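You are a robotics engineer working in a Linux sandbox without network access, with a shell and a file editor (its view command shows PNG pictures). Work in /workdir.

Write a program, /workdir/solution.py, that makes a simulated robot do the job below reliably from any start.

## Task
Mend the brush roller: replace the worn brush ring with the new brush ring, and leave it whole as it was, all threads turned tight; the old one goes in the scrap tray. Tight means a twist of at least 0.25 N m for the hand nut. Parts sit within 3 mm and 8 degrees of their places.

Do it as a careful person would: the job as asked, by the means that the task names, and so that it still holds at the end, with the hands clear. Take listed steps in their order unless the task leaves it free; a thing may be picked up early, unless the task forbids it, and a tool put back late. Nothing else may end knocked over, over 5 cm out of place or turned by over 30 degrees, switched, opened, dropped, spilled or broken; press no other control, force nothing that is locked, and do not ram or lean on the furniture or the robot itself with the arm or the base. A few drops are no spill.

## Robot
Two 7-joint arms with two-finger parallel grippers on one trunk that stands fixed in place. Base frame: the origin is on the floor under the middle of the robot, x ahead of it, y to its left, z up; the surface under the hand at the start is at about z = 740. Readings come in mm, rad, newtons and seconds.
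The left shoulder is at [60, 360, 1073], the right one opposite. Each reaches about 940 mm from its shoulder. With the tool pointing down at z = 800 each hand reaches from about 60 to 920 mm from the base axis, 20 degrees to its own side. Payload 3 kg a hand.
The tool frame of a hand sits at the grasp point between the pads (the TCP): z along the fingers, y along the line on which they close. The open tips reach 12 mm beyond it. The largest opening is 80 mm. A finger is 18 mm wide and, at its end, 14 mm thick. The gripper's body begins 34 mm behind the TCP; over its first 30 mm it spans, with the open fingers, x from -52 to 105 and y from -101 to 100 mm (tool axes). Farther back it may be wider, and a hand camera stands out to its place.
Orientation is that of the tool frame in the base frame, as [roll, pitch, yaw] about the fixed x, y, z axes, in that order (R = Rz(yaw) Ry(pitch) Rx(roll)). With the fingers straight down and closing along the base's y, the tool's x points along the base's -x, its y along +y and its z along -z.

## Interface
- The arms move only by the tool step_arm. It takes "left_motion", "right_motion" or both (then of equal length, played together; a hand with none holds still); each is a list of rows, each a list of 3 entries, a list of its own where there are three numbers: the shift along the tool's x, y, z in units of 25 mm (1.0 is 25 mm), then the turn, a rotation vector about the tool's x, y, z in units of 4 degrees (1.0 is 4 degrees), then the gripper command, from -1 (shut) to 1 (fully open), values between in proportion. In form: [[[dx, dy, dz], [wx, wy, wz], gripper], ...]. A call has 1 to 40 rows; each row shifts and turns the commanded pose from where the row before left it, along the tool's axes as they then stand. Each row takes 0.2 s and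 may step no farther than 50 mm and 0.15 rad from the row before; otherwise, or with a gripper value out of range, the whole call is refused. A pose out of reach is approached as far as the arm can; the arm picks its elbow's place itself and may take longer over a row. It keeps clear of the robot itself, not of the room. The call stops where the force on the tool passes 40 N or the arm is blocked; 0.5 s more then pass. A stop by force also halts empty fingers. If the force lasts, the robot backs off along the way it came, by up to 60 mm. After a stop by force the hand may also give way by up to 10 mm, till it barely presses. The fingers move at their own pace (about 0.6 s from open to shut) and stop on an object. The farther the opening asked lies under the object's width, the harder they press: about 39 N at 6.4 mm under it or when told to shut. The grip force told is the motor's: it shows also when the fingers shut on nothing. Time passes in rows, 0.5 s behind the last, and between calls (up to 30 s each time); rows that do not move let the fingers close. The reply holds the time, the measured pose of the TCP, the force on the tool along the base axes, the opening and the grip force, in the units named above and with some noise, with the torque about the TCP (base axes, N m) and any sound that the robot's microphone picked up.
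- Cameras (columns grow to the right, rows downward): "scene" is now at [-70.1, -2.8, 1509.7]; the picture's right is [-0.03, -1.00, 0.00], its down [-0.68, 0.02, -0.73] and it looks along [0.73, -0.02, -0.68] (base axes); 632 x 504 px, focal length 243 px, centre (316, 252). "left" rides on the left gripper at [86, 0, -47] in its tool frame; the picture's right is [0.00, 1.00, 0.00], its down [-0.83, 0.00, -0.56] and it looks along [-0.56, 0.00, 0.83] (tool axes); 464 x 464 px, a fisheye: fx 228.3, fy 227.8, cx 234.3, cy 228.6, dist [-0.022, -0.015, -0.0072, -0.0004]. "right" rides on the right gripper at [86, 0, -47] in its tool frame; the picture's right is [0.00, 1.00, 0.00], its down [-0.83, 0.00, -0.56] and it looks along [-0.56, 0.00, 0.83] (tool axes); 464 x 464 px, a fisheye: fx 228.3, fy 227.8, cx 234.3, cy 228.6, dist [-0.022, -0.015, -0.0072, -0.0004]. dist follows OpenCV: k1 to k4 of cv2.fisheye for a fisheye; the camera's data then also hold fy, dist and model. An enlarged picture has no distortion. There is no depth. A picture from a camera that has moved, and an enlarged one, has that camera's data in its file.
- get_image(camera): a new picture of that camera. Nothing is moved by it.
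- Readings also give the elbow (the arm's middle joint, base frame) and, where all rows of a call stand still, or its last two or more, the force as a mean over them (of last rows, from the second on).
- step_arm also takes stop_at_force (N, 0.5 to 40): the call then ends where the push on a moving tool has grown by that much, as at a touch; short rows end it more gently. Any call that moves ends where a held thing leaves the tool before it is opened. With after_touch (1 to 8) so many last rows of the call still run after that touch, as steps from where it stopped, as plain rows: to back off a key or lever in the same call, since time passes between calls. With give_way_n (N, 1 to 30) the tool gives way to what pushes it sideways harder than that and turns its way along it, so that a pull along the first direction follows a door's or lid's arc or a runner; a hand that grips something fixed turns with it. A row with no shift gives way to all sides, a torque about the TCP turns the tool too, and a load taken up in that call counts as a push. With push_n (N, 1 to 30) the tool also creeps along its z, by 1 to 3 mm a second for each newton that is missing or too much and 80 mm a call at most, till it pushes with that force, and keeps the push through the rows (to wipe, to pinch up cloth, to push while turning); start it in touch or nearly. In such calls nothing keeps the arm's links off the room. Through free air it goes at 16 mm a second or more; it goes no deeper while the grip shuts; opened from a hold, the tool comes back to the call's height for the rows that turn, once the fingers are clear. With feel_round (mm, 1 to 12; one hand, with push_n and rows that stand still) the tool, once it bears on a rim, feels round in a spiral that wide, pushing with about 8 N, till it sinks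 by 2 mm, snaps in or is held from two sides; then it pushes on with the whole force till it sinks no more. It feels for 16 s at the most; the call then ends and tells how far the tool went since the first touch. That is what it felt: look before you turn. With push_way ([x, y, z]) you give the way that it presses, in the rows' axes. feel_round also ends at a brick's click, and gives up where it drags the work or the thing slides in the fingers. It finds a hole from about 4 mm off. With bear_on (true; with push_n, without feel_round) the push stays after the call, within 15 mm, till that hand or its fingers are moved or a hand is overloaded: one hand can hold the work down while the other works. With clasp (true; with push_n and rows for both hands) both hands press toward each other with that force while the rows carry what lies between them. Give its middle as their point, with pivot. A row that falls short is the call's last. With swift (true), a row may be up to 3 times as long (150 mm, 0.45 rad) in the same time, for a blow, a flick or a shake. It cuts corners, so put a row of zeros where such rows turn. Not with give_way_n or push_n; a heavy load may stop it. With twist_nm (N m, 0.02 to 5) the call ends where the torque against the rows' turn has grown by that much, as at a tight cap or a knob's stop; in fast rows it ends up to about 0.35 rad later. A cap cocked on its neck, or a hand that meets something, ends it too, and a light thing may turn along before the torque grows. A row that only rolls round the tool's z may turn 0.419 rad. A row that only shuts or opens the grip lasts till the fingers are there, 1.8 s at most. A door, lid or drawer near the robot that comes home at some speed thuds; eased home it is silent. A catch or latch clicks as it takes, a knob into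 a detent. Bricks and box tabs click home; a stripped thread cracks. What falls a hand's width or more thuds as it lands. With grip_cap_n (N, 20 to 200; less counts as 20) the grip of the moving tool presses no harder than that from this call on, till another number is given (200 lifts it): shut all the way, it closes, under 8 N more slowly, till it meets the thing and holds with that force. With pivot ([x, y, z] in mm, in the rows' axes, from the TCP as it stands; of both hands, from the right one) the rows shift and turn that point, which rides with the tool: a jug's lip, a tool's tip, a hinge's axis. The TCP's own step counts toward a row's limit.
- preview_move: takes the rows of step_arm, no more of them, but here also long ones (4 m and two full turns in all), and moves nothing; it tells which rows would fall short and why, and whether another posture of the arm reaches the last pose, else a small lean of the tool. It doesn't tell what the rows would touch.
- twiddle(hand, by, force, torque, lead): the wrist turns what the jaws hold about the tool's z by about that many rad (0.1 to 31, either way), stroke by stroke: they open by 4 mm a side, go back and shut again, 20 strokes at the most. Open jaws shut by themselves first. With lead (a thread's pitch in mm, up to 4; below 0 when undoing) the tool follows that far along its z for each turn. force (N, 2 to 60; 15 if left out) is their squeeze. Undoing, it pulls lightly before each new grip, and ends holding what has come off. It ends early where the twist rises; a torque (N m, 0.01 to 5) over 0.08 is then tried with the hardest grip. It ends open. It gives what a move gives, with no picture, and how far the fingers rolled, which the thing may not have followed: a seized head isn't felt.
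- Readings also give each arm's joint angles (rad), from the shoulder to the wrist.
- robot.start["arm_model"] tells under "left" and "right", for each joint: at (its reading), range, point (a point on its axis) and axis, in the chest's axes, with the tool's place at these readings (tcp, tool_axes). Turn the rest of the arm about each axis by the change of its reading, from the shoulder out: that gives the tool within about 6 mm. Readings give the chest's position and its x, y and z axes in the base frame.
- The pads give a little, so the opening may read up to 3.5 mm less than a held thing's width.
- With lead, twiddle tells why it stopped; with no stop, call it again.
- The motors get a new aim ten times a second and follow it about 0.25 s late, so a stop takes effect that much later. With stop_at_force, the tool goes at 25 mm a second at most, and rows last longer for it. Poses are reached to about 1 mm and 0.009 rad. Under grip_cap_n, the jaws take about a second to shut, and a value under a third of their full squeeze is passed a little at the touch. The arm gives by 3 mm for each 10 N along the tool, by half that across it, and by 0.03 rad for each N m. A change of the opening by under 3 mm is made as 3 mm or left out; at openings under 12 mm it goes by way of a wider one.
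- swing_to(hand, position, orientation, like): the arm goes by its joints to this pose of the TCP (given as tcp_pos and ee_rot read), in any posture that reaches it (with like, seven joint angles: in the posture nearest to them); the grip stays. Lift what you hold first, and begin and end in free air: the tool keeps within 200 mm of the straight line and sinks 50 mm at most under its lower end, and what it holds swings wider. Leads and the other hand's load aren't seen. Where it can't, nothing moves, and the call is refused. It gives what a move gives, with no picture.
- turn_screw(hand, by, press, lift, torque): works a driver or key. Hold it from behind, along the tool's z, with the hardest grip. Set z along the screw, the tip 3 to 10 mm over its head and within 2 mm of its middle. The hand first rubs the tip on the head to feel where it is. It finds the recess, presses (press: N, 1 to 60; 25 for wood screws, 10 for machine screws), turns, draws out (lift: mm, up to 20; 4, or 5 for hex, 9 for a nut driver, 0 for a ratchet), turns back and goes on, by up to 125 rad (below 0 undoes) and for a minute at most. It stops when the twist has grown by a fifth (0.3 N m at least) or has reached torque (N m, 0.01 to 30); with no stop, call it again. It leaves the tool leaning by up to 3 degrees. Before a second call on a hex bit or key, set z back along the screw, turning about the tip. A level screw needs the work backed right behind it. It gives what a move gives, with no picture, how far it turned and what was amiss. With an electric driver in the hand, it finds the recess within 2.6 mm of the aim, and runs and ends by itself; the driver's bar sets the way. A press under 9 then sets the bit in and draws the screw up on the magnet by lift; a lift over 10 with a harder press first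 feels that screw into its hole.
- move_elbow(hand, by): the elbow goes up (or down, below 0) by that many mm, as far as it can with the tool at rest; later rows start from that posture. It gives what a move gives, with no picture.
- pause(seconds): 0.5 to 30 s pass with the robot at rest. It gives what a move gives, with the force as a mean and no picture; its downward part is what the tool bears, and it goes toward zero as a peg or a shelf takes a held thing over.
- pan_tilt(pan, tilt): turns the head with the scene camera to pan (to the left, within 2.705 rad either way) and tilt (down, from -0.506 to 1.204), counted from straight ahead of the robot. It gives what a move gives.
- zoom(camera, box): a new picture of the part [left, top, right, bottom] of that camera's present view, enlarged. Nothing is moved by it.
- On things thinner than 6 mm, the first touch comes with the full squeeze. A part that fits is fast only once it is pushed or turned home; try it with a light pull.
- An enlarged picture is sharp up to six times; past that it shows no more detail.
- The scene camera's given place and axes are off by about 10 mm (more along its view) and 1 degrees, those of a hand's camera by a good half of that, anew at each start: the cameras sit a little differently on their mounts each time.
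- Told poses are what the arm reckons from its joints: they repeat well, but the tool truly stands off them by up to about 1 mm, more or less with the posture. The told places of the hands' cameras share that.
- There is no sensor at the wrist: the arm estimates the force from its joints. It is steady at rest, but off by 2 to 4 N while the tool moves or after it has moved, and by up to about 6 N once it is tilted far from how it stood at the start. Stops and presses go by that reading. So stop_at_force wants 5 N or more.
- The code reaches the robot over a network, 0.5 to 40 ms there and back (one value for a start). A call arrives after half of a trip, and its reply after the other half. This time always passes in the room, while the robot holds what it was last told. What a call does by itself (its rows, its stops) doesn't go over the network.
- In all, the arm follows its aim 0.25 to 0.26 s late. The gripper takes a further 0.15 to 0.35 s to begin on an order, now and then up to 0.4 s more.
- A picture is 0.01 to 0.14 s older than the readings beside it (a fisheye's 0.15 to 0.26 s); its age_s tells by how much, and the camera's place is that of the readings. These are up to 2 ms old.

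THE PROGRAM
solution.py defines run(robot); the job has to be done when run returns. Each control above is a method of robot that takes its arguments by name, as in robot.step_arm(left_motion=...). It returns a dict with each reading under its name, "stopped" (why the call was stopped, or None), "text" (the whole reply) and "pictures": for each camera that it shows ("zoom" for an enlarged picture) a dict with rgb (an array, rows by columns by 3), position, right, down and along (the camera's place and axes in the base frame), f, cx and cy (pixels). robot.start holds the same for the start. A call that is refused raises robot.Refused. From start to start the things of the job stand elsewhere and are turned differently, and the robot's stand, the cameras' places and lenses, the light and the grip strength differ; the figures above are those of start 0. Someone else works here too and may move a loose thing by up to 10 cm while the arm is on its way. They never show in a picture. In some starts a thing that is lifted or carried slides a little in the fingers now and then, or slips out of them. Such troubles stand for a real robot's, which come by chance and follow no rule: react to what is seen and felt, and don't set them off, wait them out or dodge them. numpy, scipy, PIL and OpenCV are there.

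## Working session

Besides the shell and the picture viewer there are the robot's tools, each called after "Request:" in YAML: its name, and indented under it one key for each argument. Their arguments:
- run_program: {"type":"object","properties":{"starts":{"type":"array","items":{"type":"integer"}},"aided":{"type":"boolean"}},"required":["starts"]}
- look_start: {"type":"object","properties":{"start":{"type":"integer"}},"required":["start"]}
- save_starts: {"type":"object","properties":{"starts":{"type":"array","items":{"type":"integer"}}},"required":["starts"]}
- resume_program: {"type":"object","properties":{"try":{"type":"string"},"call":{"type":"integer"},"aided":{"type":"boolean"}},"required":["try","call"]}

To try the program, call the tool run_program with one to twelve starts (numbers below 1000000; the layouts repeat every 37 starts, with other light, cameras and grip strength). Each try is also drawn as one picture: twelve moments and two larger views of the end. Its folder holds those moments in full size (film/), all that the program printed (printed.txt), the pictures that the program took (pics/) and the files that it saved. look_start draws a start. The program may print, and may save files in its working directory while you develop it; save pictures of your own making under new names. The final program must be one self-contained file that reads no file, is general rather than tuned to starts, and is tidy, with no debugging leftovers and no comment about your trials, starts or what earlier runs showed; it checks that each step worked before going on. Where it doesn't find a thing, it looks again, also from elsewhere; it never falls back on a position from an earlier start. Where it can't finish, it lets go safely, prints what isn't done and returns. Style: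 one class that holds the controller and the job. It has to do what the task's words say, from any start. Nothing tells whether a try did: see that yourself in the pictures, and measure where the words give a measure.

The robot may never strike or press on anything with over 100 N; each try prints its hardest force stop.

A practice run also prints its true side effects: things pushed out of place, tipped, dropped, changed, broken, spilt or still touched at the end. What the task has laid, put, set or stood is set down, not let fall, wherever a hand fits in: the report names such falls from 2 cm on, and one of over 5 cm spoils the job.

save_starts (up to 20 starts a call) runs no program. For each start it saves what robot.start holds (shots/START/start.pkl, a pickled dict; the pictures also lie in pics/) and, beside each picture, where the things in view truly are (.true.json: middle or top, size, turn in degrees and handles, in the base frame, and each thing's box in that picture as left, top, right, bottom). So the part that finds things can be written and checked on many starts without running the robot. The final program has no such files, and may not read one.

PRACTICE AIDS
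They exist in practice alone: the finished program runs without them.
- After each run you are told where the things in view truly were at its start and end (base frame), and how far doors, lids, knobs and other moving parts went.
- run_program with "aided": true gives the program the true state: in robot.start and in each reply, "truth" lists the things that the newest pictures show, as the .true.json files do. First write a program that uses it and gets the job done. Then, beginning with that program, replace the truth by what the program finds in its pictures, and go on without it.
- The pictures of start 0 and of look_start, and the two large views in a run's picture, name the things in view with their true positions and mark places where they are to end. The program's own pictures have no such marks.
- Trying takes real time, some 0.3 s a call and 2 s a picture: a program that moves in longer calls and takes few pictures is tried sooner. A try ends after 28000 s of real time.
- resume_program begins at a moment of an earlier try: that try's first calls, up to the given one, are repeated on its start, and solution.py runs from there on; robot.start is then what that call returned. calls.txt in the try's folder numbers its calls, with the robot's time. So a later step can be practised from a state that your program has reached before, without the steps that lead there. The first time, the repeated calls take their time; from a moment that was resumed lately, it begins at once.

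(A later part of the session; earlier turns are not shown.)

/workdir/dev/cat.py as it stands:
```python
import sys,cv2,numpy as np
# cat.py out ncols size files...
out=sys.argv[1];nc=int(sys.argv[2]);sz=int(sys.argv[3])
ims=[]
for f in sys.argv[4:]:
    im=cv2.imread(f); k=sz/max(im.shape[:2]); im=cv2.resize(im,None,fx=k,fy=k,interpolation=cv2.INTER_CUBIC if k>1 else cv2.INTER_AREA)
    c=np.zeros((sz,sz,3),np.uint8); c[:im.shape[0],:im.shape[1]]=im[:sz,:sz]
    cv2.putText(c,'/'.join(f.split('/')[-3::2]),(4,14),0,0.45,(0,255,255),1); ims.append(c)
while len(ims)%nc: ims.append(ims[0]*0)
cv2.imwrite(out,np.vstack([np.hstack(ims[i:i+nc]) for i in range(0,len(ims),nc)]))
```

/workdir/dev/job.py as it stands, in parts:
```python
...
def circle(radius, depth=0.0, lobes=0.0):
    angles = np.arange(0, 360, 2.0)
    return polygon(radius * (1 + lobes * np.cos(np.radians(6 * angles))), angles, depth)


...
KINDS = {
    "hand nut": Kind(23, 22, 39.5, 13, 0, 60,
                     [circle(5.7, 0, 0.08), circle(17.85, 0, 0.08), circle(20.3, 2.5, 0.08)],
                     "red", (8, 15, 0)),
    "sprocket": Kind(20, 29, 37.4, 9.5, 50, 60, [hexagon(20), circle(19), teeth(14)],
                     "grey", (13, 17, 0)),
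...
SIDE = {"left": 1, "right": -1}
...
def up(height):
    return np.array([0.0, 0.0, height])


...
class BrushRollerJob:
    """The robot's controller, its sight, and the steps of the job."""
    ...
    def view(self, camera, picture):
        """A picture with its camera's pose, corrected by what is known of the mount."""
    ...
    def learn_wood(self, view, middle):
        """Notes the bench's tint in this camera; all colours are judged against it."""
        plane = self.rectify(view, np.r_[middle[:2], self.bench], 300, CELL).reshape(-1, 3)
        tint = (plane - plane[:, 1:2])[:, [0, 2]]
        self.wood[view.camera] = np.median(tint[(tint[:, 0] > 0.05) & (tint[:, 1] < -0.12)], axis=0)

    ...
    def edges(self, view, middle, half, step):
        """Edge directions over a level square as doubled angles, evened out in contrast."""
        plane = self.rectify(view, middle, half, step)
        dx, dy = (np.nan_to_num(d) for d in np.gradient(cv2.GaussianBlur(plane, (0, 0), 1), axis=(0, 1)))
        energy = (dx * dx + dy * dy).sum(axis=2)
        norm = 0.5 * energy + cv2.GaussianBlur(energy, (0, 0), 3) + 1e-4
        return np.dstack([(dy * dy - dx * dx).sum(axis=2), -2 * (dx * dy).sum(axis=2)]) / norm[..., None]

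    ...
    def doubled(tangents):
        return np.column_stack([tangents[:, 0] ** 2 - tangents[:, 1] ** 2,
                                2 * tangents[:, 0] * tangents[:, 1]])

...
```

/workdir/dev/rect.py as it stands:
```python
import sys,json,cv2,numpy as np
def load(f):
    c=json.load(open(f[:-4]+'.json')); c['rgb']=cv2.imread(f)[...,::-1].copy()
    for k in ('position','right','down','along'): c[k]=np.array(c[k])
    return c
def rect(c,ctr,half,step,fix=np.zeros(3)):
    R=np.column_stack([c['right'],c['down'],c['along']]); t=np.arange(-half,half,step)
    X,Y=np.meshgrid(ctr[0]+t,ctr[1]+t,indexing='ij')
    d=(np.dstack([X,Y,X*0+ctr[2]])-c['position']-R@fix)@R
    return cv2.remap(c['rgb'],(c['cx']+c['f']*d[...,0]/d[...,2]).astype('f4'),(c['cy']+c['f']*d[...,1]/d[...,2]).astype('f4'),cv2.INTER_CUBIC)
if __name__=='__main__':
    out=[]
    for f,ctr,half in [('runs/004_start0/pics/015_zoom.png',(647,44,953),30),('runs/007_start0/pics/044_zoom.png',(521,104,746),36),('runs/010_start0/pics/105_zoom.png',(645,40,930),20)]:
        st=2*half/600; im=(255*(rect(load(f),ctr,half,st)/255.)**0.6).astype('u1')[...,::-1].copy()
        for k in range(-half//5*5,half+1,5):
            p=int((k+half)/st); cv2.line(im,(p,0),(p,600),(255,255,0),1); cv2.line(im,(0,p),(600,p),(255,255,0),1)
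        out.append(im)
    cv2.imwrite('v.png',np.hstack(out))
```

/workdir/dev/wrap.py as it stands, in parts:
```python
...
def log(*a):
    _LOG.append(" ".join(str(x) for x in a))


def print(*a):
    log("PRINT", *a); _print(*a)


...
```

Request:
run_program:
  starts: [1,2,3,20]
  aided: true

```text
start 1: the program ran to its end; ended at 904 s after 414 calls; force stops 0; side effects: none; picture: runs/017_start1/film.png
truly, at the start (base frame, mm): brush ring middle [647.0, 140.0, 790.0], turned -90.0 degrees; brush ring middle [702.0, 301.0, 756.0], turned -113.0 degrees; brush ring middle [647.0, 140.0, 878.0], turned -90.0 degrees; end disc middle [647.0, 140.0, 902.0], turned -90.0 degrees; sprocket middle [647.0, 140.0, 920.0], turned -90.0 degrees; hand nut middle [647.0, 140.0, 941.0], turned -90.0 degrees; worn brush ring middle [647.0, 140.0, 834.0], turned -90.0 degrees; scrap tray top [774.0, -137.0, 744.0], turned -92.0 degrees
truly, at the end (base frame, mm): brush ring middle [647.0, 140.0, 790.0], turned -90.0 degrees; brush ring middle [647.0, 140.0, 834.0], turned -90.0 degrees; spacer middle [647.0, 141.0, 856.0], turned -89.0 degrees; brush ring middle [647.0, 141.0, 878.0], turned -91.0 degrees; end disc middle [646.0, 141.0, 902.0], turned -89.0 degrees; sprocket middle [647.0, 141.0, 920.0], turned -90.0 degrees; hand nut middle [459.0, 50.0, 751.0], turned 52.0 degrees; worn brush ring middle [772.0, -141.0, 760.0], turned -94.0 degrees; scrap tray top [774.0, -137.0, 744.0], turned -92.0 degrees; scrap tray middle [774.0, -137.0, 757.0], turned -92.0 degrees
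trying again: the hand nut slipped out of the fingers
trying again: the hand nut is not where it lay
trying again: the hand nut is not where it lay
trying again: the hand nut is not where it lay
trying again: the hand nut is not where it lay
trying again: the hand nut is not where it lay
trying again: the hand nut is not where it lay
not done: the hand nut is not where it lay
END 414 calls, clock 903.7 cpu 29

start 2: the program ran to its end; ended at 3897 s after 695 calls; force stops 0; side effects: none; picture: runs/017_start2/film.png
truly, at the start (base frame, mm): brush ring middle [647.0, -60.0, 790.0], turned -90.0 degrees; brush ring middle [721.0, 229.0, 756.0], turned -131.0 degrees; brush ring middle [647.0, -60.0, 878.0], turned -90.0 degrees; end disc middle [647.0, -60.0, 902.0], turned -90.0 degrees; sprocket middle [647.0, -60.0, 920.0], turned -90.0 degrees; hand nut middle [647.0, -60.0, 941.0], turned -90.0 degrees; worn brush ring middle [647.0, -60.0, 834.0], turned -90.0 degrees; scrap tray top [653.0, -269.0, 744.0], turned -56.0 degrees; scrap tray middle [653.0, -269.0, 757.0], turned -56.0 degrees
truly, at the end (base frame, mm): brush ring middle [647.0, -60.0, 790.0], turned -90.0 degrees; brush ring middle [648.0, -60.0, 834.0], turned -150.0 degrees; brush ring middle [647.0, -60.0, 878.0], turned -90.0 degrees; end disc middle [647.0, -60.0, 902.0], turned -89.0 degrees; sprocket middle [647.0, -60.0, 920.0], turned -89.0 degrees; hand nut middle [647.0, -60.0, 941.0], turned -13.0 degrees; worn brush ring middle [651.0, -267.0, 760.0], turned -90.0 degrees; scrap tray top [653.0, -269.0, 744.0], turned -56.0 degrees; scrap tray middle [653.0, -269.0, 757.0], turned -56.0 degrees; leaflet middle [942.0, 47.0, 873.0], turned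 -85.0 degrees; air elbow middle [571.0, 432.0, 764.0], turned -90.0 degrees; air elbow middle [571.0, 480.0, 764.0], turned -90.0 degrees; soft finger middle [666.0, 466.0, 797.0], turned -90.0 degrees; soft finger middle [666.0, 408.0, 797.0], turned -90.0 degrees; screw and elbow holder middle [577.0, 500.0, 748.0], turned -90.0 degrees; soft finger middle [666.0, 524.0, 797.0], turned -90.0 degrees
trying again: the hand nut slipped out of the fingers
trying again: the new ring slipped out of the fingers
trying again: the hand nut is not seen in its place
trying again: the hand nut is not seen in its place
trying again: the hand nut is not seen in its place
trying again: the hand nut is not seen in its place
trying again: the hand nut is not seen in its place
trying again: the hand nut is not seen in its place
trying again: the hand nut is not seen in its place
not done: the hand nut is not seen in its place
END 695 calls, clock 3896.2 cpu 35

start 3: the program ran to its end; ended at 3467 s after 643 calls; force stops 0; side effects: none; picture: runs/017_start3/film.png
truly, at the start (base frame, mm): brush ring middle [647.0, -260.0, 790.0], turned -90.0 degrees; brush ring middle [517.0, -126.0, 756.0], turned -76.0 degrees; brush ring middle [647.0, -260.0, 878.0], turned -90.0 degrees; end disc middle [647.0, -260.0, 902.0], turned -90.0 degrees; sprocket middle [647.0, -260.0, 920.0], turned -90.0 degrees; hand nut middle [647.0, -260.0, 941.0], turned -90.0 degrees; worn brush ring middle [647.0, -260.0, 834.0], turned -90.0 degrees; scrap tray top [718.0, -567.0, 744.0], turned -87.0 degrees
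truly, at the end (base frame, mm): brush ring middle [647.0, -260.0, 790.0], turned -90.0 degrees; brush ring middle [647.0, -260.0, 834.0], turned -91.0 degrees; brush ring middle [647.0, -260.0, 878.0], turned -90.0 degrees; end disc middle [647.0, -261.0, 902.0], turned -91.0 degrees; sprocket middle [648.0, -260.0, 920.0], turned -90.0 degrees; hand nut middle [516.0, -263.0, 759.0], turned -87.0 degrees; worn brush ring middle [721.0, -579.0, 760.0], turned -61.0 degrees; scrap tray top [718.0, -567.0, 744.0], turned -87.0 degrees; leaflet middle [867.0, -152.0, 873.0], turned -86.0 degrees; cover screw middle [577.0, 370.0, 758.0], turned -90.0 degrees; soft finger middle [666.0, 382.0, 797.0], turned -90.0 degrees; cover screw middle [577.0, 330.0, 758.0], turned -90.0 degrees; air elbow middle [571.0, 280.0, 764.0], turned -90.0 degrees; scrap tray middle [718.0, -567.0, 757.0], turned -87.0 degrees
trying again: the worn ring slipped out of the fingers
trying again: the new ring slipped out of the fingers
trying again: the hand nut is not seen in its place
trying again: the hand nut does not come off
trying again: the hand nut is not seen in its place
trying again: the hand nut is not seen in its place
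trying again: the hand nut is not seen in its place
trying again: the hand nut is not seen in its place
trying again: the hand nut is not seen in its place
not done: the hand nut slipped out of the fingers
END 643 calls, clock 3467.1 cpu 32

start 20: the program ran to its end; ended at 3991 s after 630 calls; force stops 0; side effects: none; picture: runs/017_start20/film.png
truly, at the start (base frame, mm): brush ring middle [797.0, 90.0, 790.0], turned -90.0 degrees; brush ring middle [820.0, 215.0, 756.0], turned 124.0 degrees; brush ring middle [797.0, 90.0, 878.0], turned -90.0 degrees; end disc middle [797.0, 90.0, 902.0], turned -90.0 degrees; sprocket middle [797.0, 90.0, 920.0], turned -90.0 degrees; hand nut middle [797.0, 90.0, 941.0], turned -90.0 degrees; worn brush ring middle [797.0, 90.0, 834.0], turned -90.0 degrees; scrap tray top [775.0, -215.0, 744.0], turned -84.0 degrees
truly, at the end (base frame, mm): brush ring middle [797.0, 90.0, 790.0], turned -90.0 degrees; brush ring middle [797.0, 90.0, 834.0], turned 90.0 degrees; brush ring middle [797.0, 90.0, 878.0], turned -90.0 degrees; end disc middle [797.0, 91.0, 902.0], turned -90.0 degrees; sprocket middle [797.0, 90.0, 920.0], turned -90.0 degrees; hand nut middle [797.0, 90.0, 941.0], turned 156.0 degrees; worn brush ring middle [771.0, -215.0, 760.0], turned -90.0 degrees; scrap tray top [775.0, -215.0, 744.0], turned -84.0 degrees; leaflet middle [1074.0, 198.0, 873.0], turned -82.0 degrees; scrap tray middle [775.0, -215.0, 757.0], turned -84.0 degrees
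trying again: the hand nut is not seen in its place
trying again: the hand nut is not seen in its place
trying again: the hand nut is not seen in its place
trying again: the hand nut is not seen in its place
trying again: the hand nut is not seen in its place
trying again: the hand nut is not seen in its place
trying again: the hand nut is not seen in its place
not done: the hand nut is not seen in its place
END 630 calls, clock 3990.3 cpu 35
```

```bash
cd /workdir; for s in 1 2 3 20; do echo "== $s"; grep -n -B6 -A14 "SLIP" runs/017_start$s/log.txt | grep -E "SLIP|truth|grasp|set_down|search|line_up|slide_on|unscrew|->" | cut -c1-200; done; grep -A12 "screw_on" runs/017_start20/log.txt | head -16 | cut -c1-200
```

```text
== 1
240-      -> [506.5 140.1 763.8] yaw -2.6 tilt [0. 0.] score 0.50 ERR [-0.5  0.1  1.3] yawerr 0.4 truetilt 0 cpu 0.1
242-      -> -182.5986582872576 cpu 0.0
243-[323 t=776] grasp hand nut left -182.5986582872576 0
245-[329 t=787] line_up hand nut
246:   SLIP at [506.3, 140.4, 866.1] [400.8, -449.7, 1146.1] 0.0 63.1
248-      line_up TROUBLE the hand nut slipped out of the fingers
251-[333 t=794] search hand nut [506.3 140.4 862.1]
253-      -> [460.5  54.9 763.8] yaw 24.3 tilt [0. 0.] score 0.35 ERR [1.5 4.9 1.3] yawerr 2.3 truetilt 180 cpu 0.5
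254-      truth: [('hand nut', [459.0, 50.0, 751.0], 180)]
257-      -> -155.75494438455664 cpu 0.0
260-      -> None; true (array([459. ,  50. , 762.5]), 52.0, 180)
== 2
12-      truth: [('hand nut', [647.0, -60.0, 941.0], 0)]
13-[33 t=52] unscrew
16-      -> (array([506.2, -59.9, 763.5]), 'right', 180.0, 0) cpu 0.0
17-[41 t=246] set_down hand nut [506.2 -59.9 763.5] right 180.0 0
18:   SLIP at [400.8, 449.7, 1143.6] [506.7, -60.5, 813.2] 80.0 30.7
21-      set_down TROUBLE the hand nut slipped out of the fingers
24-[47 t=265] search hand nut [506.7 -60.5 809.2]
26-      -> [505.1 -60.4 763.5] yaw 0.6 tilt [0. 0.] score 0.60 ERR [-0.9  0.6  1. ] yawerr -0.4 truetilt 0 cpu 0.5
27-      truth: [('hand nut', [506.0, -61.0, 751.0], 0)]
32-      -> [646.2 -60.2 929.9] yaw 0.1 tilt [0. 0.] score 0.94 ERR [-0.8 -0.2 -0.1] yawerr 0.1 truetilt 0 cpu 0.2
136-      -> [721.1 228.8 772.5] yaw 19.4 tilt [0. 0.] score 0.76 ERR [ 0.1 -0.2  0.5] yawerr 0.4 truetilt 0 cpu 0.3
138-      -> (array([526.2, 140.1, 772.5]), 'right', 90.0, 62) cpu 0.1
139-[194 t=530] grasp new ring left -180 0
141-[200 t=541] set_down new ring [526.2 140.1 772.5] left -199.02508208382855 0
142:   SLIP at [721.4, 229.3, 848.3] [401.3, -450.4, 1144.5] 0.0 63.5
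144-      set_down TROUBLE the new ring slipped out of the fingers
148-[204 t=548] search new ring [721.4 229.3 844.3]
150-      -> [720.9 232.1 772.5] yaw 14.9 tilt [0. 0.] score 0.86 ERR [-0.1  2.1  0.5] yawerr -0.1 truetilt 0 cpu 0.8
151-      truth: [('brush ring', [647.0, -60.0, 790.0], 0), ('brush ring', [721.0, 230.0, 756.0], 0), ('brush ring', [426.0, -199.0, 756.0], 0)]
154-      -> None cpu 0.0
== 3
130-      -> [ 508.7 -481.4  771.9] yaw -0.1 tilt [0. 0.] score 0.92 ERR [ 0.7 -1.4 -0.1] yawerr -0.1 truetilt 0 cpu 0.3
131-[173 t=474] grasp worn ring right 255 0
134-      -> ('right', 270, 0) cpu 0.0
135:   SLIP at [398.9, 450.1, 1143.9] [508.4, -480.9, 886.4] 79.9 0.0
139-[182 t=490] search worn ring [ 508.4 -480.9  882.4]
141-      -> [ 518.3 -480.3  771.9] yaw -1.1 tilt [0. 0.] score 1.12 ERR [ 0.3 -1.3 -0.1] yawerr -0.1 truetilt 0 cpu 0.8
142-      truth: [('worn brush ring', [518.0, -479.0, 756.0], 0)]
145-      -> ('right', 255, 0) cpu 0.0
148-      -> [ 517.6 -481.7  771.9] yaw -0.7 tilt [0. 0.] score 0.90 ERR [-0.4 -2.7 -0.1] yawerr 0.3 truetilt 0 cpu 0.3
149-[190 t=507] grasp worn ring right 225 0
179-      -> [ 506.7 -482.4  771.9] yaw -0.0 tilt [0. 0.] score 1.00 ERR [ 0.7 -1.4 -0.1] yawerr -0.0 truetilt 0 cpu 0.3
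181-      -> 90.33108721620258 cpu 0.0
182-[228 t=576] grasp new ring right 90.33108721620258 62
184-[232 t=584] line_up new ring
185:   SLIP at [399.1, 450.0, 1143.8] [506.3, -485.9, 919.9] 62.9 0.0
187-      line_up TROUBLE the new ring slipped out of the fingers
190-[236 t=591] search new ring [ 506.3 -482.4  918. ]
192-      -> [ 505.8 -482.7  771.9] yaw -0.0 tilt [0. 0.] score 1.09 ERR [ 0.8 -1.7 -0.1] yawerr -0.0 truetilt 0 cpu 0.8
193-      truth: [('brush ring', [647.0, -260.0, 790.0], 0), ('brush ring', [505.0, -481.0, 756.0], 0), ('brush ring', [387.0, -359.0, 756.0], 0)]
196-      -> 90.3127454388534 cpu 0.0
199-      -> [ 505.7 -482.6  771.9] yaw -0.1 tilt [0. 0.] score 1.04 ERR [ 0.7 -1.6 -0.1] yawerr -0.1 truetilt 0 cpu 0.3
619-      truth: [('hand nut', [647.0, -260.0, 941.0], 0)]
620-[634 t=3249] unscrew
623-      -> (array([ 507.7, -261.3,  762.9]), 'right', 180.0, 0) cpu 0.0
624-[642 t=3460] set_down hand nut [ 507.7 -261.3  762.9] right 180.0 0
625:   SLIP at [399.1, 449.8, 1143.9] [513.4, -261.7, 1005.5] 62.9 24.8
628-      set_down TROUBLE the hand nut slipped out of the fingers
== 20
[304 t=752] screw_on Stance(hand='left', point=array([801.8,  88. , 947.1]), heading=np.float64(-179.6589648376234), lean=np.float64(0.0))
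   [305 t=755] step_arm stopped: stopped in row 11 (left hand): the force on the tool changed by as much as was asked; the commanded pose now lies on the row's line, as far along as the tool got
   [306 t=763] step_arm stopped: stopped in row 3 (left hand): it sank and bears again, or is held from two sides; the commanded pose is now the measured one
   [309 t=960] twiddle stopped: the twist at the wrist rose to the torque asked for
[309 t=960] find_on_shaft hand nut
[311 t=966] sight left hand nut [796.5  88.5 953.8] 6 xyzw
      -> [800.9  88.8 947.9] yaw 0.1 tilt [0. 0.] score 0.77 ERR [ 3.9 -1.2 -4.6] yawerr 0.1 truetilt 0 cpu 0.1
[312 t=966] sight left hand nut [796.5  88.5 962.8] 6 xyzw
      -> None; true (array([797. ,  90. , 952.5]), -150.0, 0)
[313 t=966] sight left hand nut [796.5  88.5 971.8] 6 xyzw
      -> None; true (array([797. ,  90. , 952.5]), -150.0, 0)
      truth: [('hand nut', [797.0, 90.0, 941.0], 0)]
      put_on TROUBLE the hand nut is not seen in its place
--
[349 t=1208] screw_on Stance(hand='left', point=array([804.6,  87.7, 946.9]), heading=np.float64(-180.469137047005), lean=np.float64(0.0))
   [350 t=1211] step_arm stopped: stopped in row 11 (left hand): the force on the tool changed by as much as was asked; the commanded pose now lies on the row's line, as far along as the tool got
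```

```bash
cd /workdir && ls runs/017_start1/pics | wc -l; ls runs/017_start1/pics | grep png | tr '\n' ' ' | cut -c1-2500; echo; grep -n "sight.*hand nut" runs/017_start1/log.txt | head -12; ls runs/017_start20/pics | grep png | tr '\n' ' ' | cut -c1-1800
```

```text
222
000_left.png 000_right.png 000_scene.png 001_scene.png 006_left.png 007_zoom.png 010_zoom.png 014_zoom.png 018_zoom.png 021_zoom.png 024_zoom.png 026_zoom.png 030_zoom.png 033_zoom.png 036_zoom.png 039_zoom.png 040_zoom.png 041_zoom.png 064_zoom.png 068_zoom.png 069_zoom.png 086_zoom.png 089_zoom.png 090_zoom.png 108_zoom.png 111_zoom.png 112_zoom.png 131_zoom.png 134_zoom.png 135_zoom.png 136_zoom.png 137_zoom.png 138_zoom.png 139_zoom.png 140_zoom.png 141_zoom.png 142_zoom.png 143_zoom.png 144_zoom.png 145_zoom.png 162_zoom.png 166_zoom.png 167_zoom.png 184_zoom.png 188_zoom.png 189_scene.png 194_right.png 195_zoom.png 198_zoom.png 201_zoom.png 206_zoom.png 209_zoom.png 213_zoom.png 216_zoom.png 219_zoom.png 223_zoom.png 226_zoom.png 230_zoom.png 239_right.png 247_zoom.png 253_zoom.png 261_zoom.png 270_zoom.png 273_zoom.png 282_zoom.png 290_zoom.png 293_zoom.png 303_zoom.png 311_zoom.png 314_zoom.png 323_zoom.png 331_zoom.png 334_zoom.png 342_zoom.png 351_zoom.png 354_zoom.png 367_zoom.png 368_zoom.png 372_zoom.png 373_zoom.png 374_zoom.png 380_zoom.png 381_zoom.png 384_zoom.png 385_zoom.png 386_zoom.png 392_zoom.png 393_zoom.png 396_zoom.png 397_zoom.png 398_zoom.png 405_zoom.png 406_zoom.png 409_zoom.png 410_zoom.png 411_zoom.png 417_zoom.png 418_zoom.png 421_zoom.png 422_zoom.png 423_zoom.png 429_zoom.png 430_zoom.png 433_zoom.png 434_zoom.png 435_zoom.png 442_zoom.png 443_zoom.png 446_zoom.png 447_zoom.png 448_zoom.png 

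6:[30 t=53] sight left hand nut [646.1 139.9 953.8] 6 xyzw
8:[31 t=53] sight left hand nut [646.1 139.9 962.8] 6 xyzw
10:[32 t=53] sight left hand nut [646.1 139.9 971.8] 6 xyzw
19:[50 t=281] sight left hand nut [506.1 139.9 763.8]
239:[322 t=776] sight left hand nut [506.7 140.1 763.8]
252:[335 t=799] sight left hand nut [506.3 140.4 763.8] 150
259:[339 t=805] sight left hand nut [460.5  54.9 763.8]
261:[340 t=805] sight left hand nut [460.5  54.9 763.8] 40
267:[347 t=816] sight left hand nut [460.5  54.9 763.8] 150
274:[351 t=821] sight left hand nut [457.2  50.9 763.8]
276:[352 t=821] sight left hand nut [457.2  50.9 763.8] 40
282:[359 t=832] sight left hand nut [457.2  50.9 763.8] 150
000_left.png 000_right.png 000_scene.png 001_scene.png 005_left.png 006_zoom.png 010_zoom.png 013_zoom.png 016_zoom.png 019_zoom.png 020_zoom.png 021_zoom.png 043_zoom.png 047_zoom.png 048_zoom.png 065_zoom.png 069_zoom.png 070_zoom.png 087_zoom.png 091_zoom.png 092_zoom.png 108_zoom.png 112_zoom.png 113_zoom.png 129_zoom.png 132_zoom.png 133_zoom.png 152_zoom.png 156_zoom.png 157_scene.png 162_right.png 163_zoom.png 166_zoom.png 171_zoom.png 175_zoom.png 178_zoom.png 182_zoom.png 186_zoom.png 189_zoom.png 192_zoom.png 195_zoom.png 200_zoom.png 208_right.png 217_zoom.png 223_zoom.png 232_zoom.png 240_zoom.png 243_zoom.png 252_zoom.png 260_zoom.png 263_zoom.png 272_zoom.png 280_zoom.png 283_zoom.png 292_zoom.png 300_zoom.png 303_zoom.png 312_zoom.png 320_zoom.png 323_zoom.png 331_zoom.png 344_zoom.png 345_zoom.png 346_zoom.png 348_zoom.png 349_zoom.png 350_zoom.png 352_zoom.png 353_zoom.png 354_zoom.png 374_zoom.png 376_zoom.png 383_zoom.png 394_zoom.png 395_zoom.png 396_zoom.png 398_zoom.png 399_zoom.png 400_zoom.png 402_zoom.png 403_zoom.png 404_zoom.png 423_zoom.png 425_zoom.png 432_zoom.png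 443_zoom.png 444_zoom.png 445_zoom.png 447_zoom.png 448_zoom.png 449_zoom.png 451_zoom.png 452_zoom.png 453_zoom.png 471_zoom.png 473_zoom.png 480_zoom.png 491_zoom.png 492_zoom.png 493_zoom.png 495_zoom.png 496_zoom.png 497_zoom.png 499_zoom.png 500_zoom.png 501_zoom.png 520_zoom.png 522_zoom.png 529_zoom.png 539_zoom.png 540_zoom.png 541_zoom.png 543_zoom.png 544_zoom.png 545_zoom.png 547_zoom.png 548_zoom.png 549_zoom.png 567_zoom.png 569_zoom.png 576_zoom.png 586_zoom.png 587_zoom.png 588_zoom.png 590_zoom.png 591_zoom.png 592_zoom.png 594_zoom.png 595_zoom.png 596_zoom.png 615_zoom.png 618_zoom.png 625_zoom.png 635_zoom.png 636_zoom.png 637_zoom.png 639_zoom.png 640_zoom.png 
```

```bash
cd /workdir && a=runs/017_start1/pics; b=runs/017_start20/pics; python3 dev/cat.py v.png 4 400 $a/007_zoom.png $a/024_zoom.png $a/039_zoom.png $a/354_zoom.png $a/367_zoom.png $a/372_zoom.png $a/384_zoom.png $b/331_zoom.png $b/344_zoom.png $b/019_zoom.png $b/323_zoom.png $b/013_zoom.png
```

```text
(no output)
```

View /workdir/v.png

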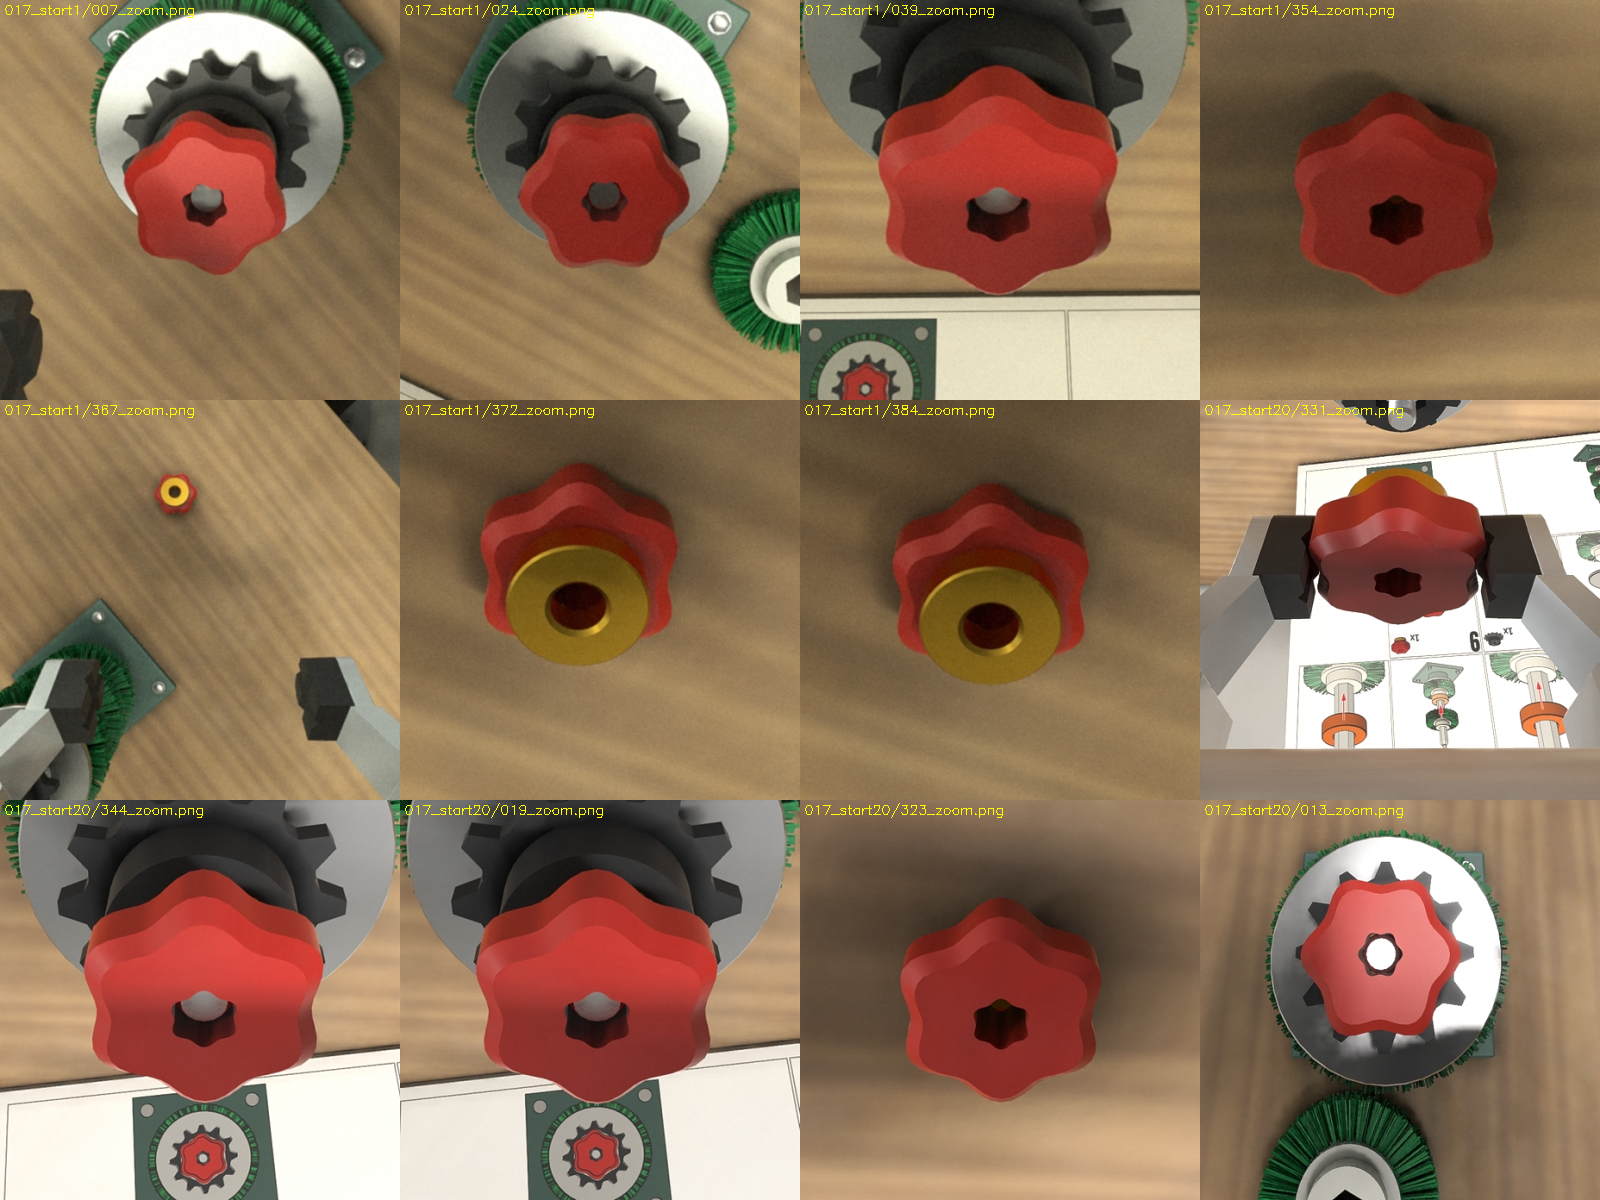

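```bash
cd /workdir
cat > dev/off.py <<'EOF'
"""offline helpers: job with logged mount errors + pictures of a run"""
import sys,re,json,glob,pickle,numpy as np,cv2
sys.path.insert(0,'dev')
from job import *
import job as J
from rect import load
np.set_printoptions(precision=2,suppress=True,linewidth=200)
class Fake:
    def __init__(s,st): s.start=st
    def get_image(s,camera): return s.start
def open_run(run):
    s=int(run.split('start')[-1])%37
    st=pickle.load(open(f'shots/{s}/start.pkl','rb'))
    for c in ('left','right','scene'): st['pictures'][c]=load(f'{run}/pics/000_{c}.png')
    j=BrushRollerJob(Fake(st))
    t=open(run+'/log.txt').read(); tops={}
    for m in re.finditer(r'calibrate (\w+) .*\n(?:   \[.*\n)*      -> \[(.*?)\] mount \[(.*?)\]',t):
        j.mount_error[m[1]]=np.array(m[3].split(),float)/[1,1,1,57.3,57.3,57.3]; tops[m[1]]=np.array(m[2].split(),float)
    for h in SIDE: j.learn_wood(j.view(h,st['pictures'][h]),j.aim[h][0])
    return j,tops
def pic(j,run,n,hand): return j.view(hand,load(glob.glob(f'{run}/pics/{n:03d}_*.png')[0]))
EOF
cat > /tmp/t.py <<'EOF'
import sys; sys.path.insert(0,'dev')
from off import *
data=[]
for run,ns in (('runs/017_start1',[7,10,14,18,21,24,26,30,33,36,39]),('runs/017_start20',[6,10,13,16,19])):
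    j,tops=open_run(run)
    for n in ns: data.append((j,pic(j,run,n,'left'),np.r_[tops['left'][:2],953.]))
base=KINDS['hand nut']
def prof(depth,lo,hi,lob):
    rs=np.arange(lo,hi,.15); out=np.zeros(len(rs))
    for j,v,top in data:
        f=j.edges(v,top-up(depth),28,.2)
        for i,r in enumerate(rs):
            p,t,_=circle(r,0,lob); c=(p/.2+len(f)//2)[None,:,::-1].astype('f4')
            out[i]+=(cv2.remap(f,c,None,1)[0]*j.doubled(t)).sum(1).mean()/len(data)
    return rs,out
for depth,lo,hi in ((0,4,7),(0,15,19),(1.5,18,22),(2,18,22),(2.5,18,22),(3,18,22),(3.5,18,22)):
    for lob in (.06,.07,.08,.09):
        rs,o=prof(depth,lo,hi,lob); print(depth,lob,round(rs[o.argmax()],2),round(o.max(),2),end=' | ')
    print()
EOF
python3 /tmp/t.py; grep -A1 calibrate runs/017_start{1,20}/log.txt | cut -c1-200
```

```text
0 0.06 5.35 0.53 | 0 0.07 5.35 0.54 | 0 0.08 5.35 0.54 | 0 0.09 5.35 0.53 | 
0 0.06 17.1 0.45 | 0 0.07 17.1 0.51 | 0 0.08 17.1 0.56 | 0 0.09 17.1 0.56 | 
1.5 0.06 19.95 0.53 | 1.5 0.07 19.95 0.64 | 1.5 0.08 19.8 0.71 | 1.5 0.09 19.8 0.72 | 
2 0.06 19.95 0.55 | 2 0.07 19.95 0.67 | 2 0.08 19.95 0.74 | 2 0.09 19.95 0.74 | 
2.5 0.06 20.1 0.54 | 2.5 0.07 19.95 0.62 | 2.5 0.08 19.95 0.67 | 2.5 0.09 19.95 0.68 | 
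3 0.06 20.1 0.51 | 3 0.07 20.1 0.57 | 3 0.08 20.1 0.61 | 3 0.09 20.1 0.61 | 
3.5 0.06 20.25 0.48 | 3.5 0.07 20.25 0.53 | 3.5 0.08 20.25 0.56 | 3.5 0.09 20.25 0.56 | 
runs/017_start1/log.txt:[2 t=7] calibrate left hand nut [660. 132. 953.]
runs/017_start1/log.txt-      -> [646.1 139.9 953.8] mount [ -0.4  -1.7 -12.7  -0.2  -0.    0.6] true (array([647. , 140. , 952.5]), -90.0, 0)
--
runs/017_start1/log.txt:[169 t=475] calibrate right worn ring [345.7  79.8 772.8]
runs/017_start1/log.txt-      -> [345.1  80.7 772.3] mount [-4.  -0.2 11.5  0.5  0.3 -0.3] true (array([346.,  80., 772.]), -90.0, 0)
--
runs/017_start20/log.txt:[2 t=6] calibrate left hand nut [820.  52. 953.]
runs/017_start20/log.txt-      -> [796.8  88.6 953.8] mount [ 0.2  4.9 -1.3  0.1  0.2 -0.1] true (array([797. ,  90. , 952.5]), -90.0, 0)
--
runs/017_start20/log.txt:[140 t=445] calibrate right worn ring [ 616.6 -112.3  772.8]
runs/017_start20/log.txt-      -> [ 616.9 -110.6  771.3] mount [ 1.2  1.4 -1.8 -0.1 -0.2 -0.5] true (array([ 617., -111.,  772.]), -90.0, 0)
```

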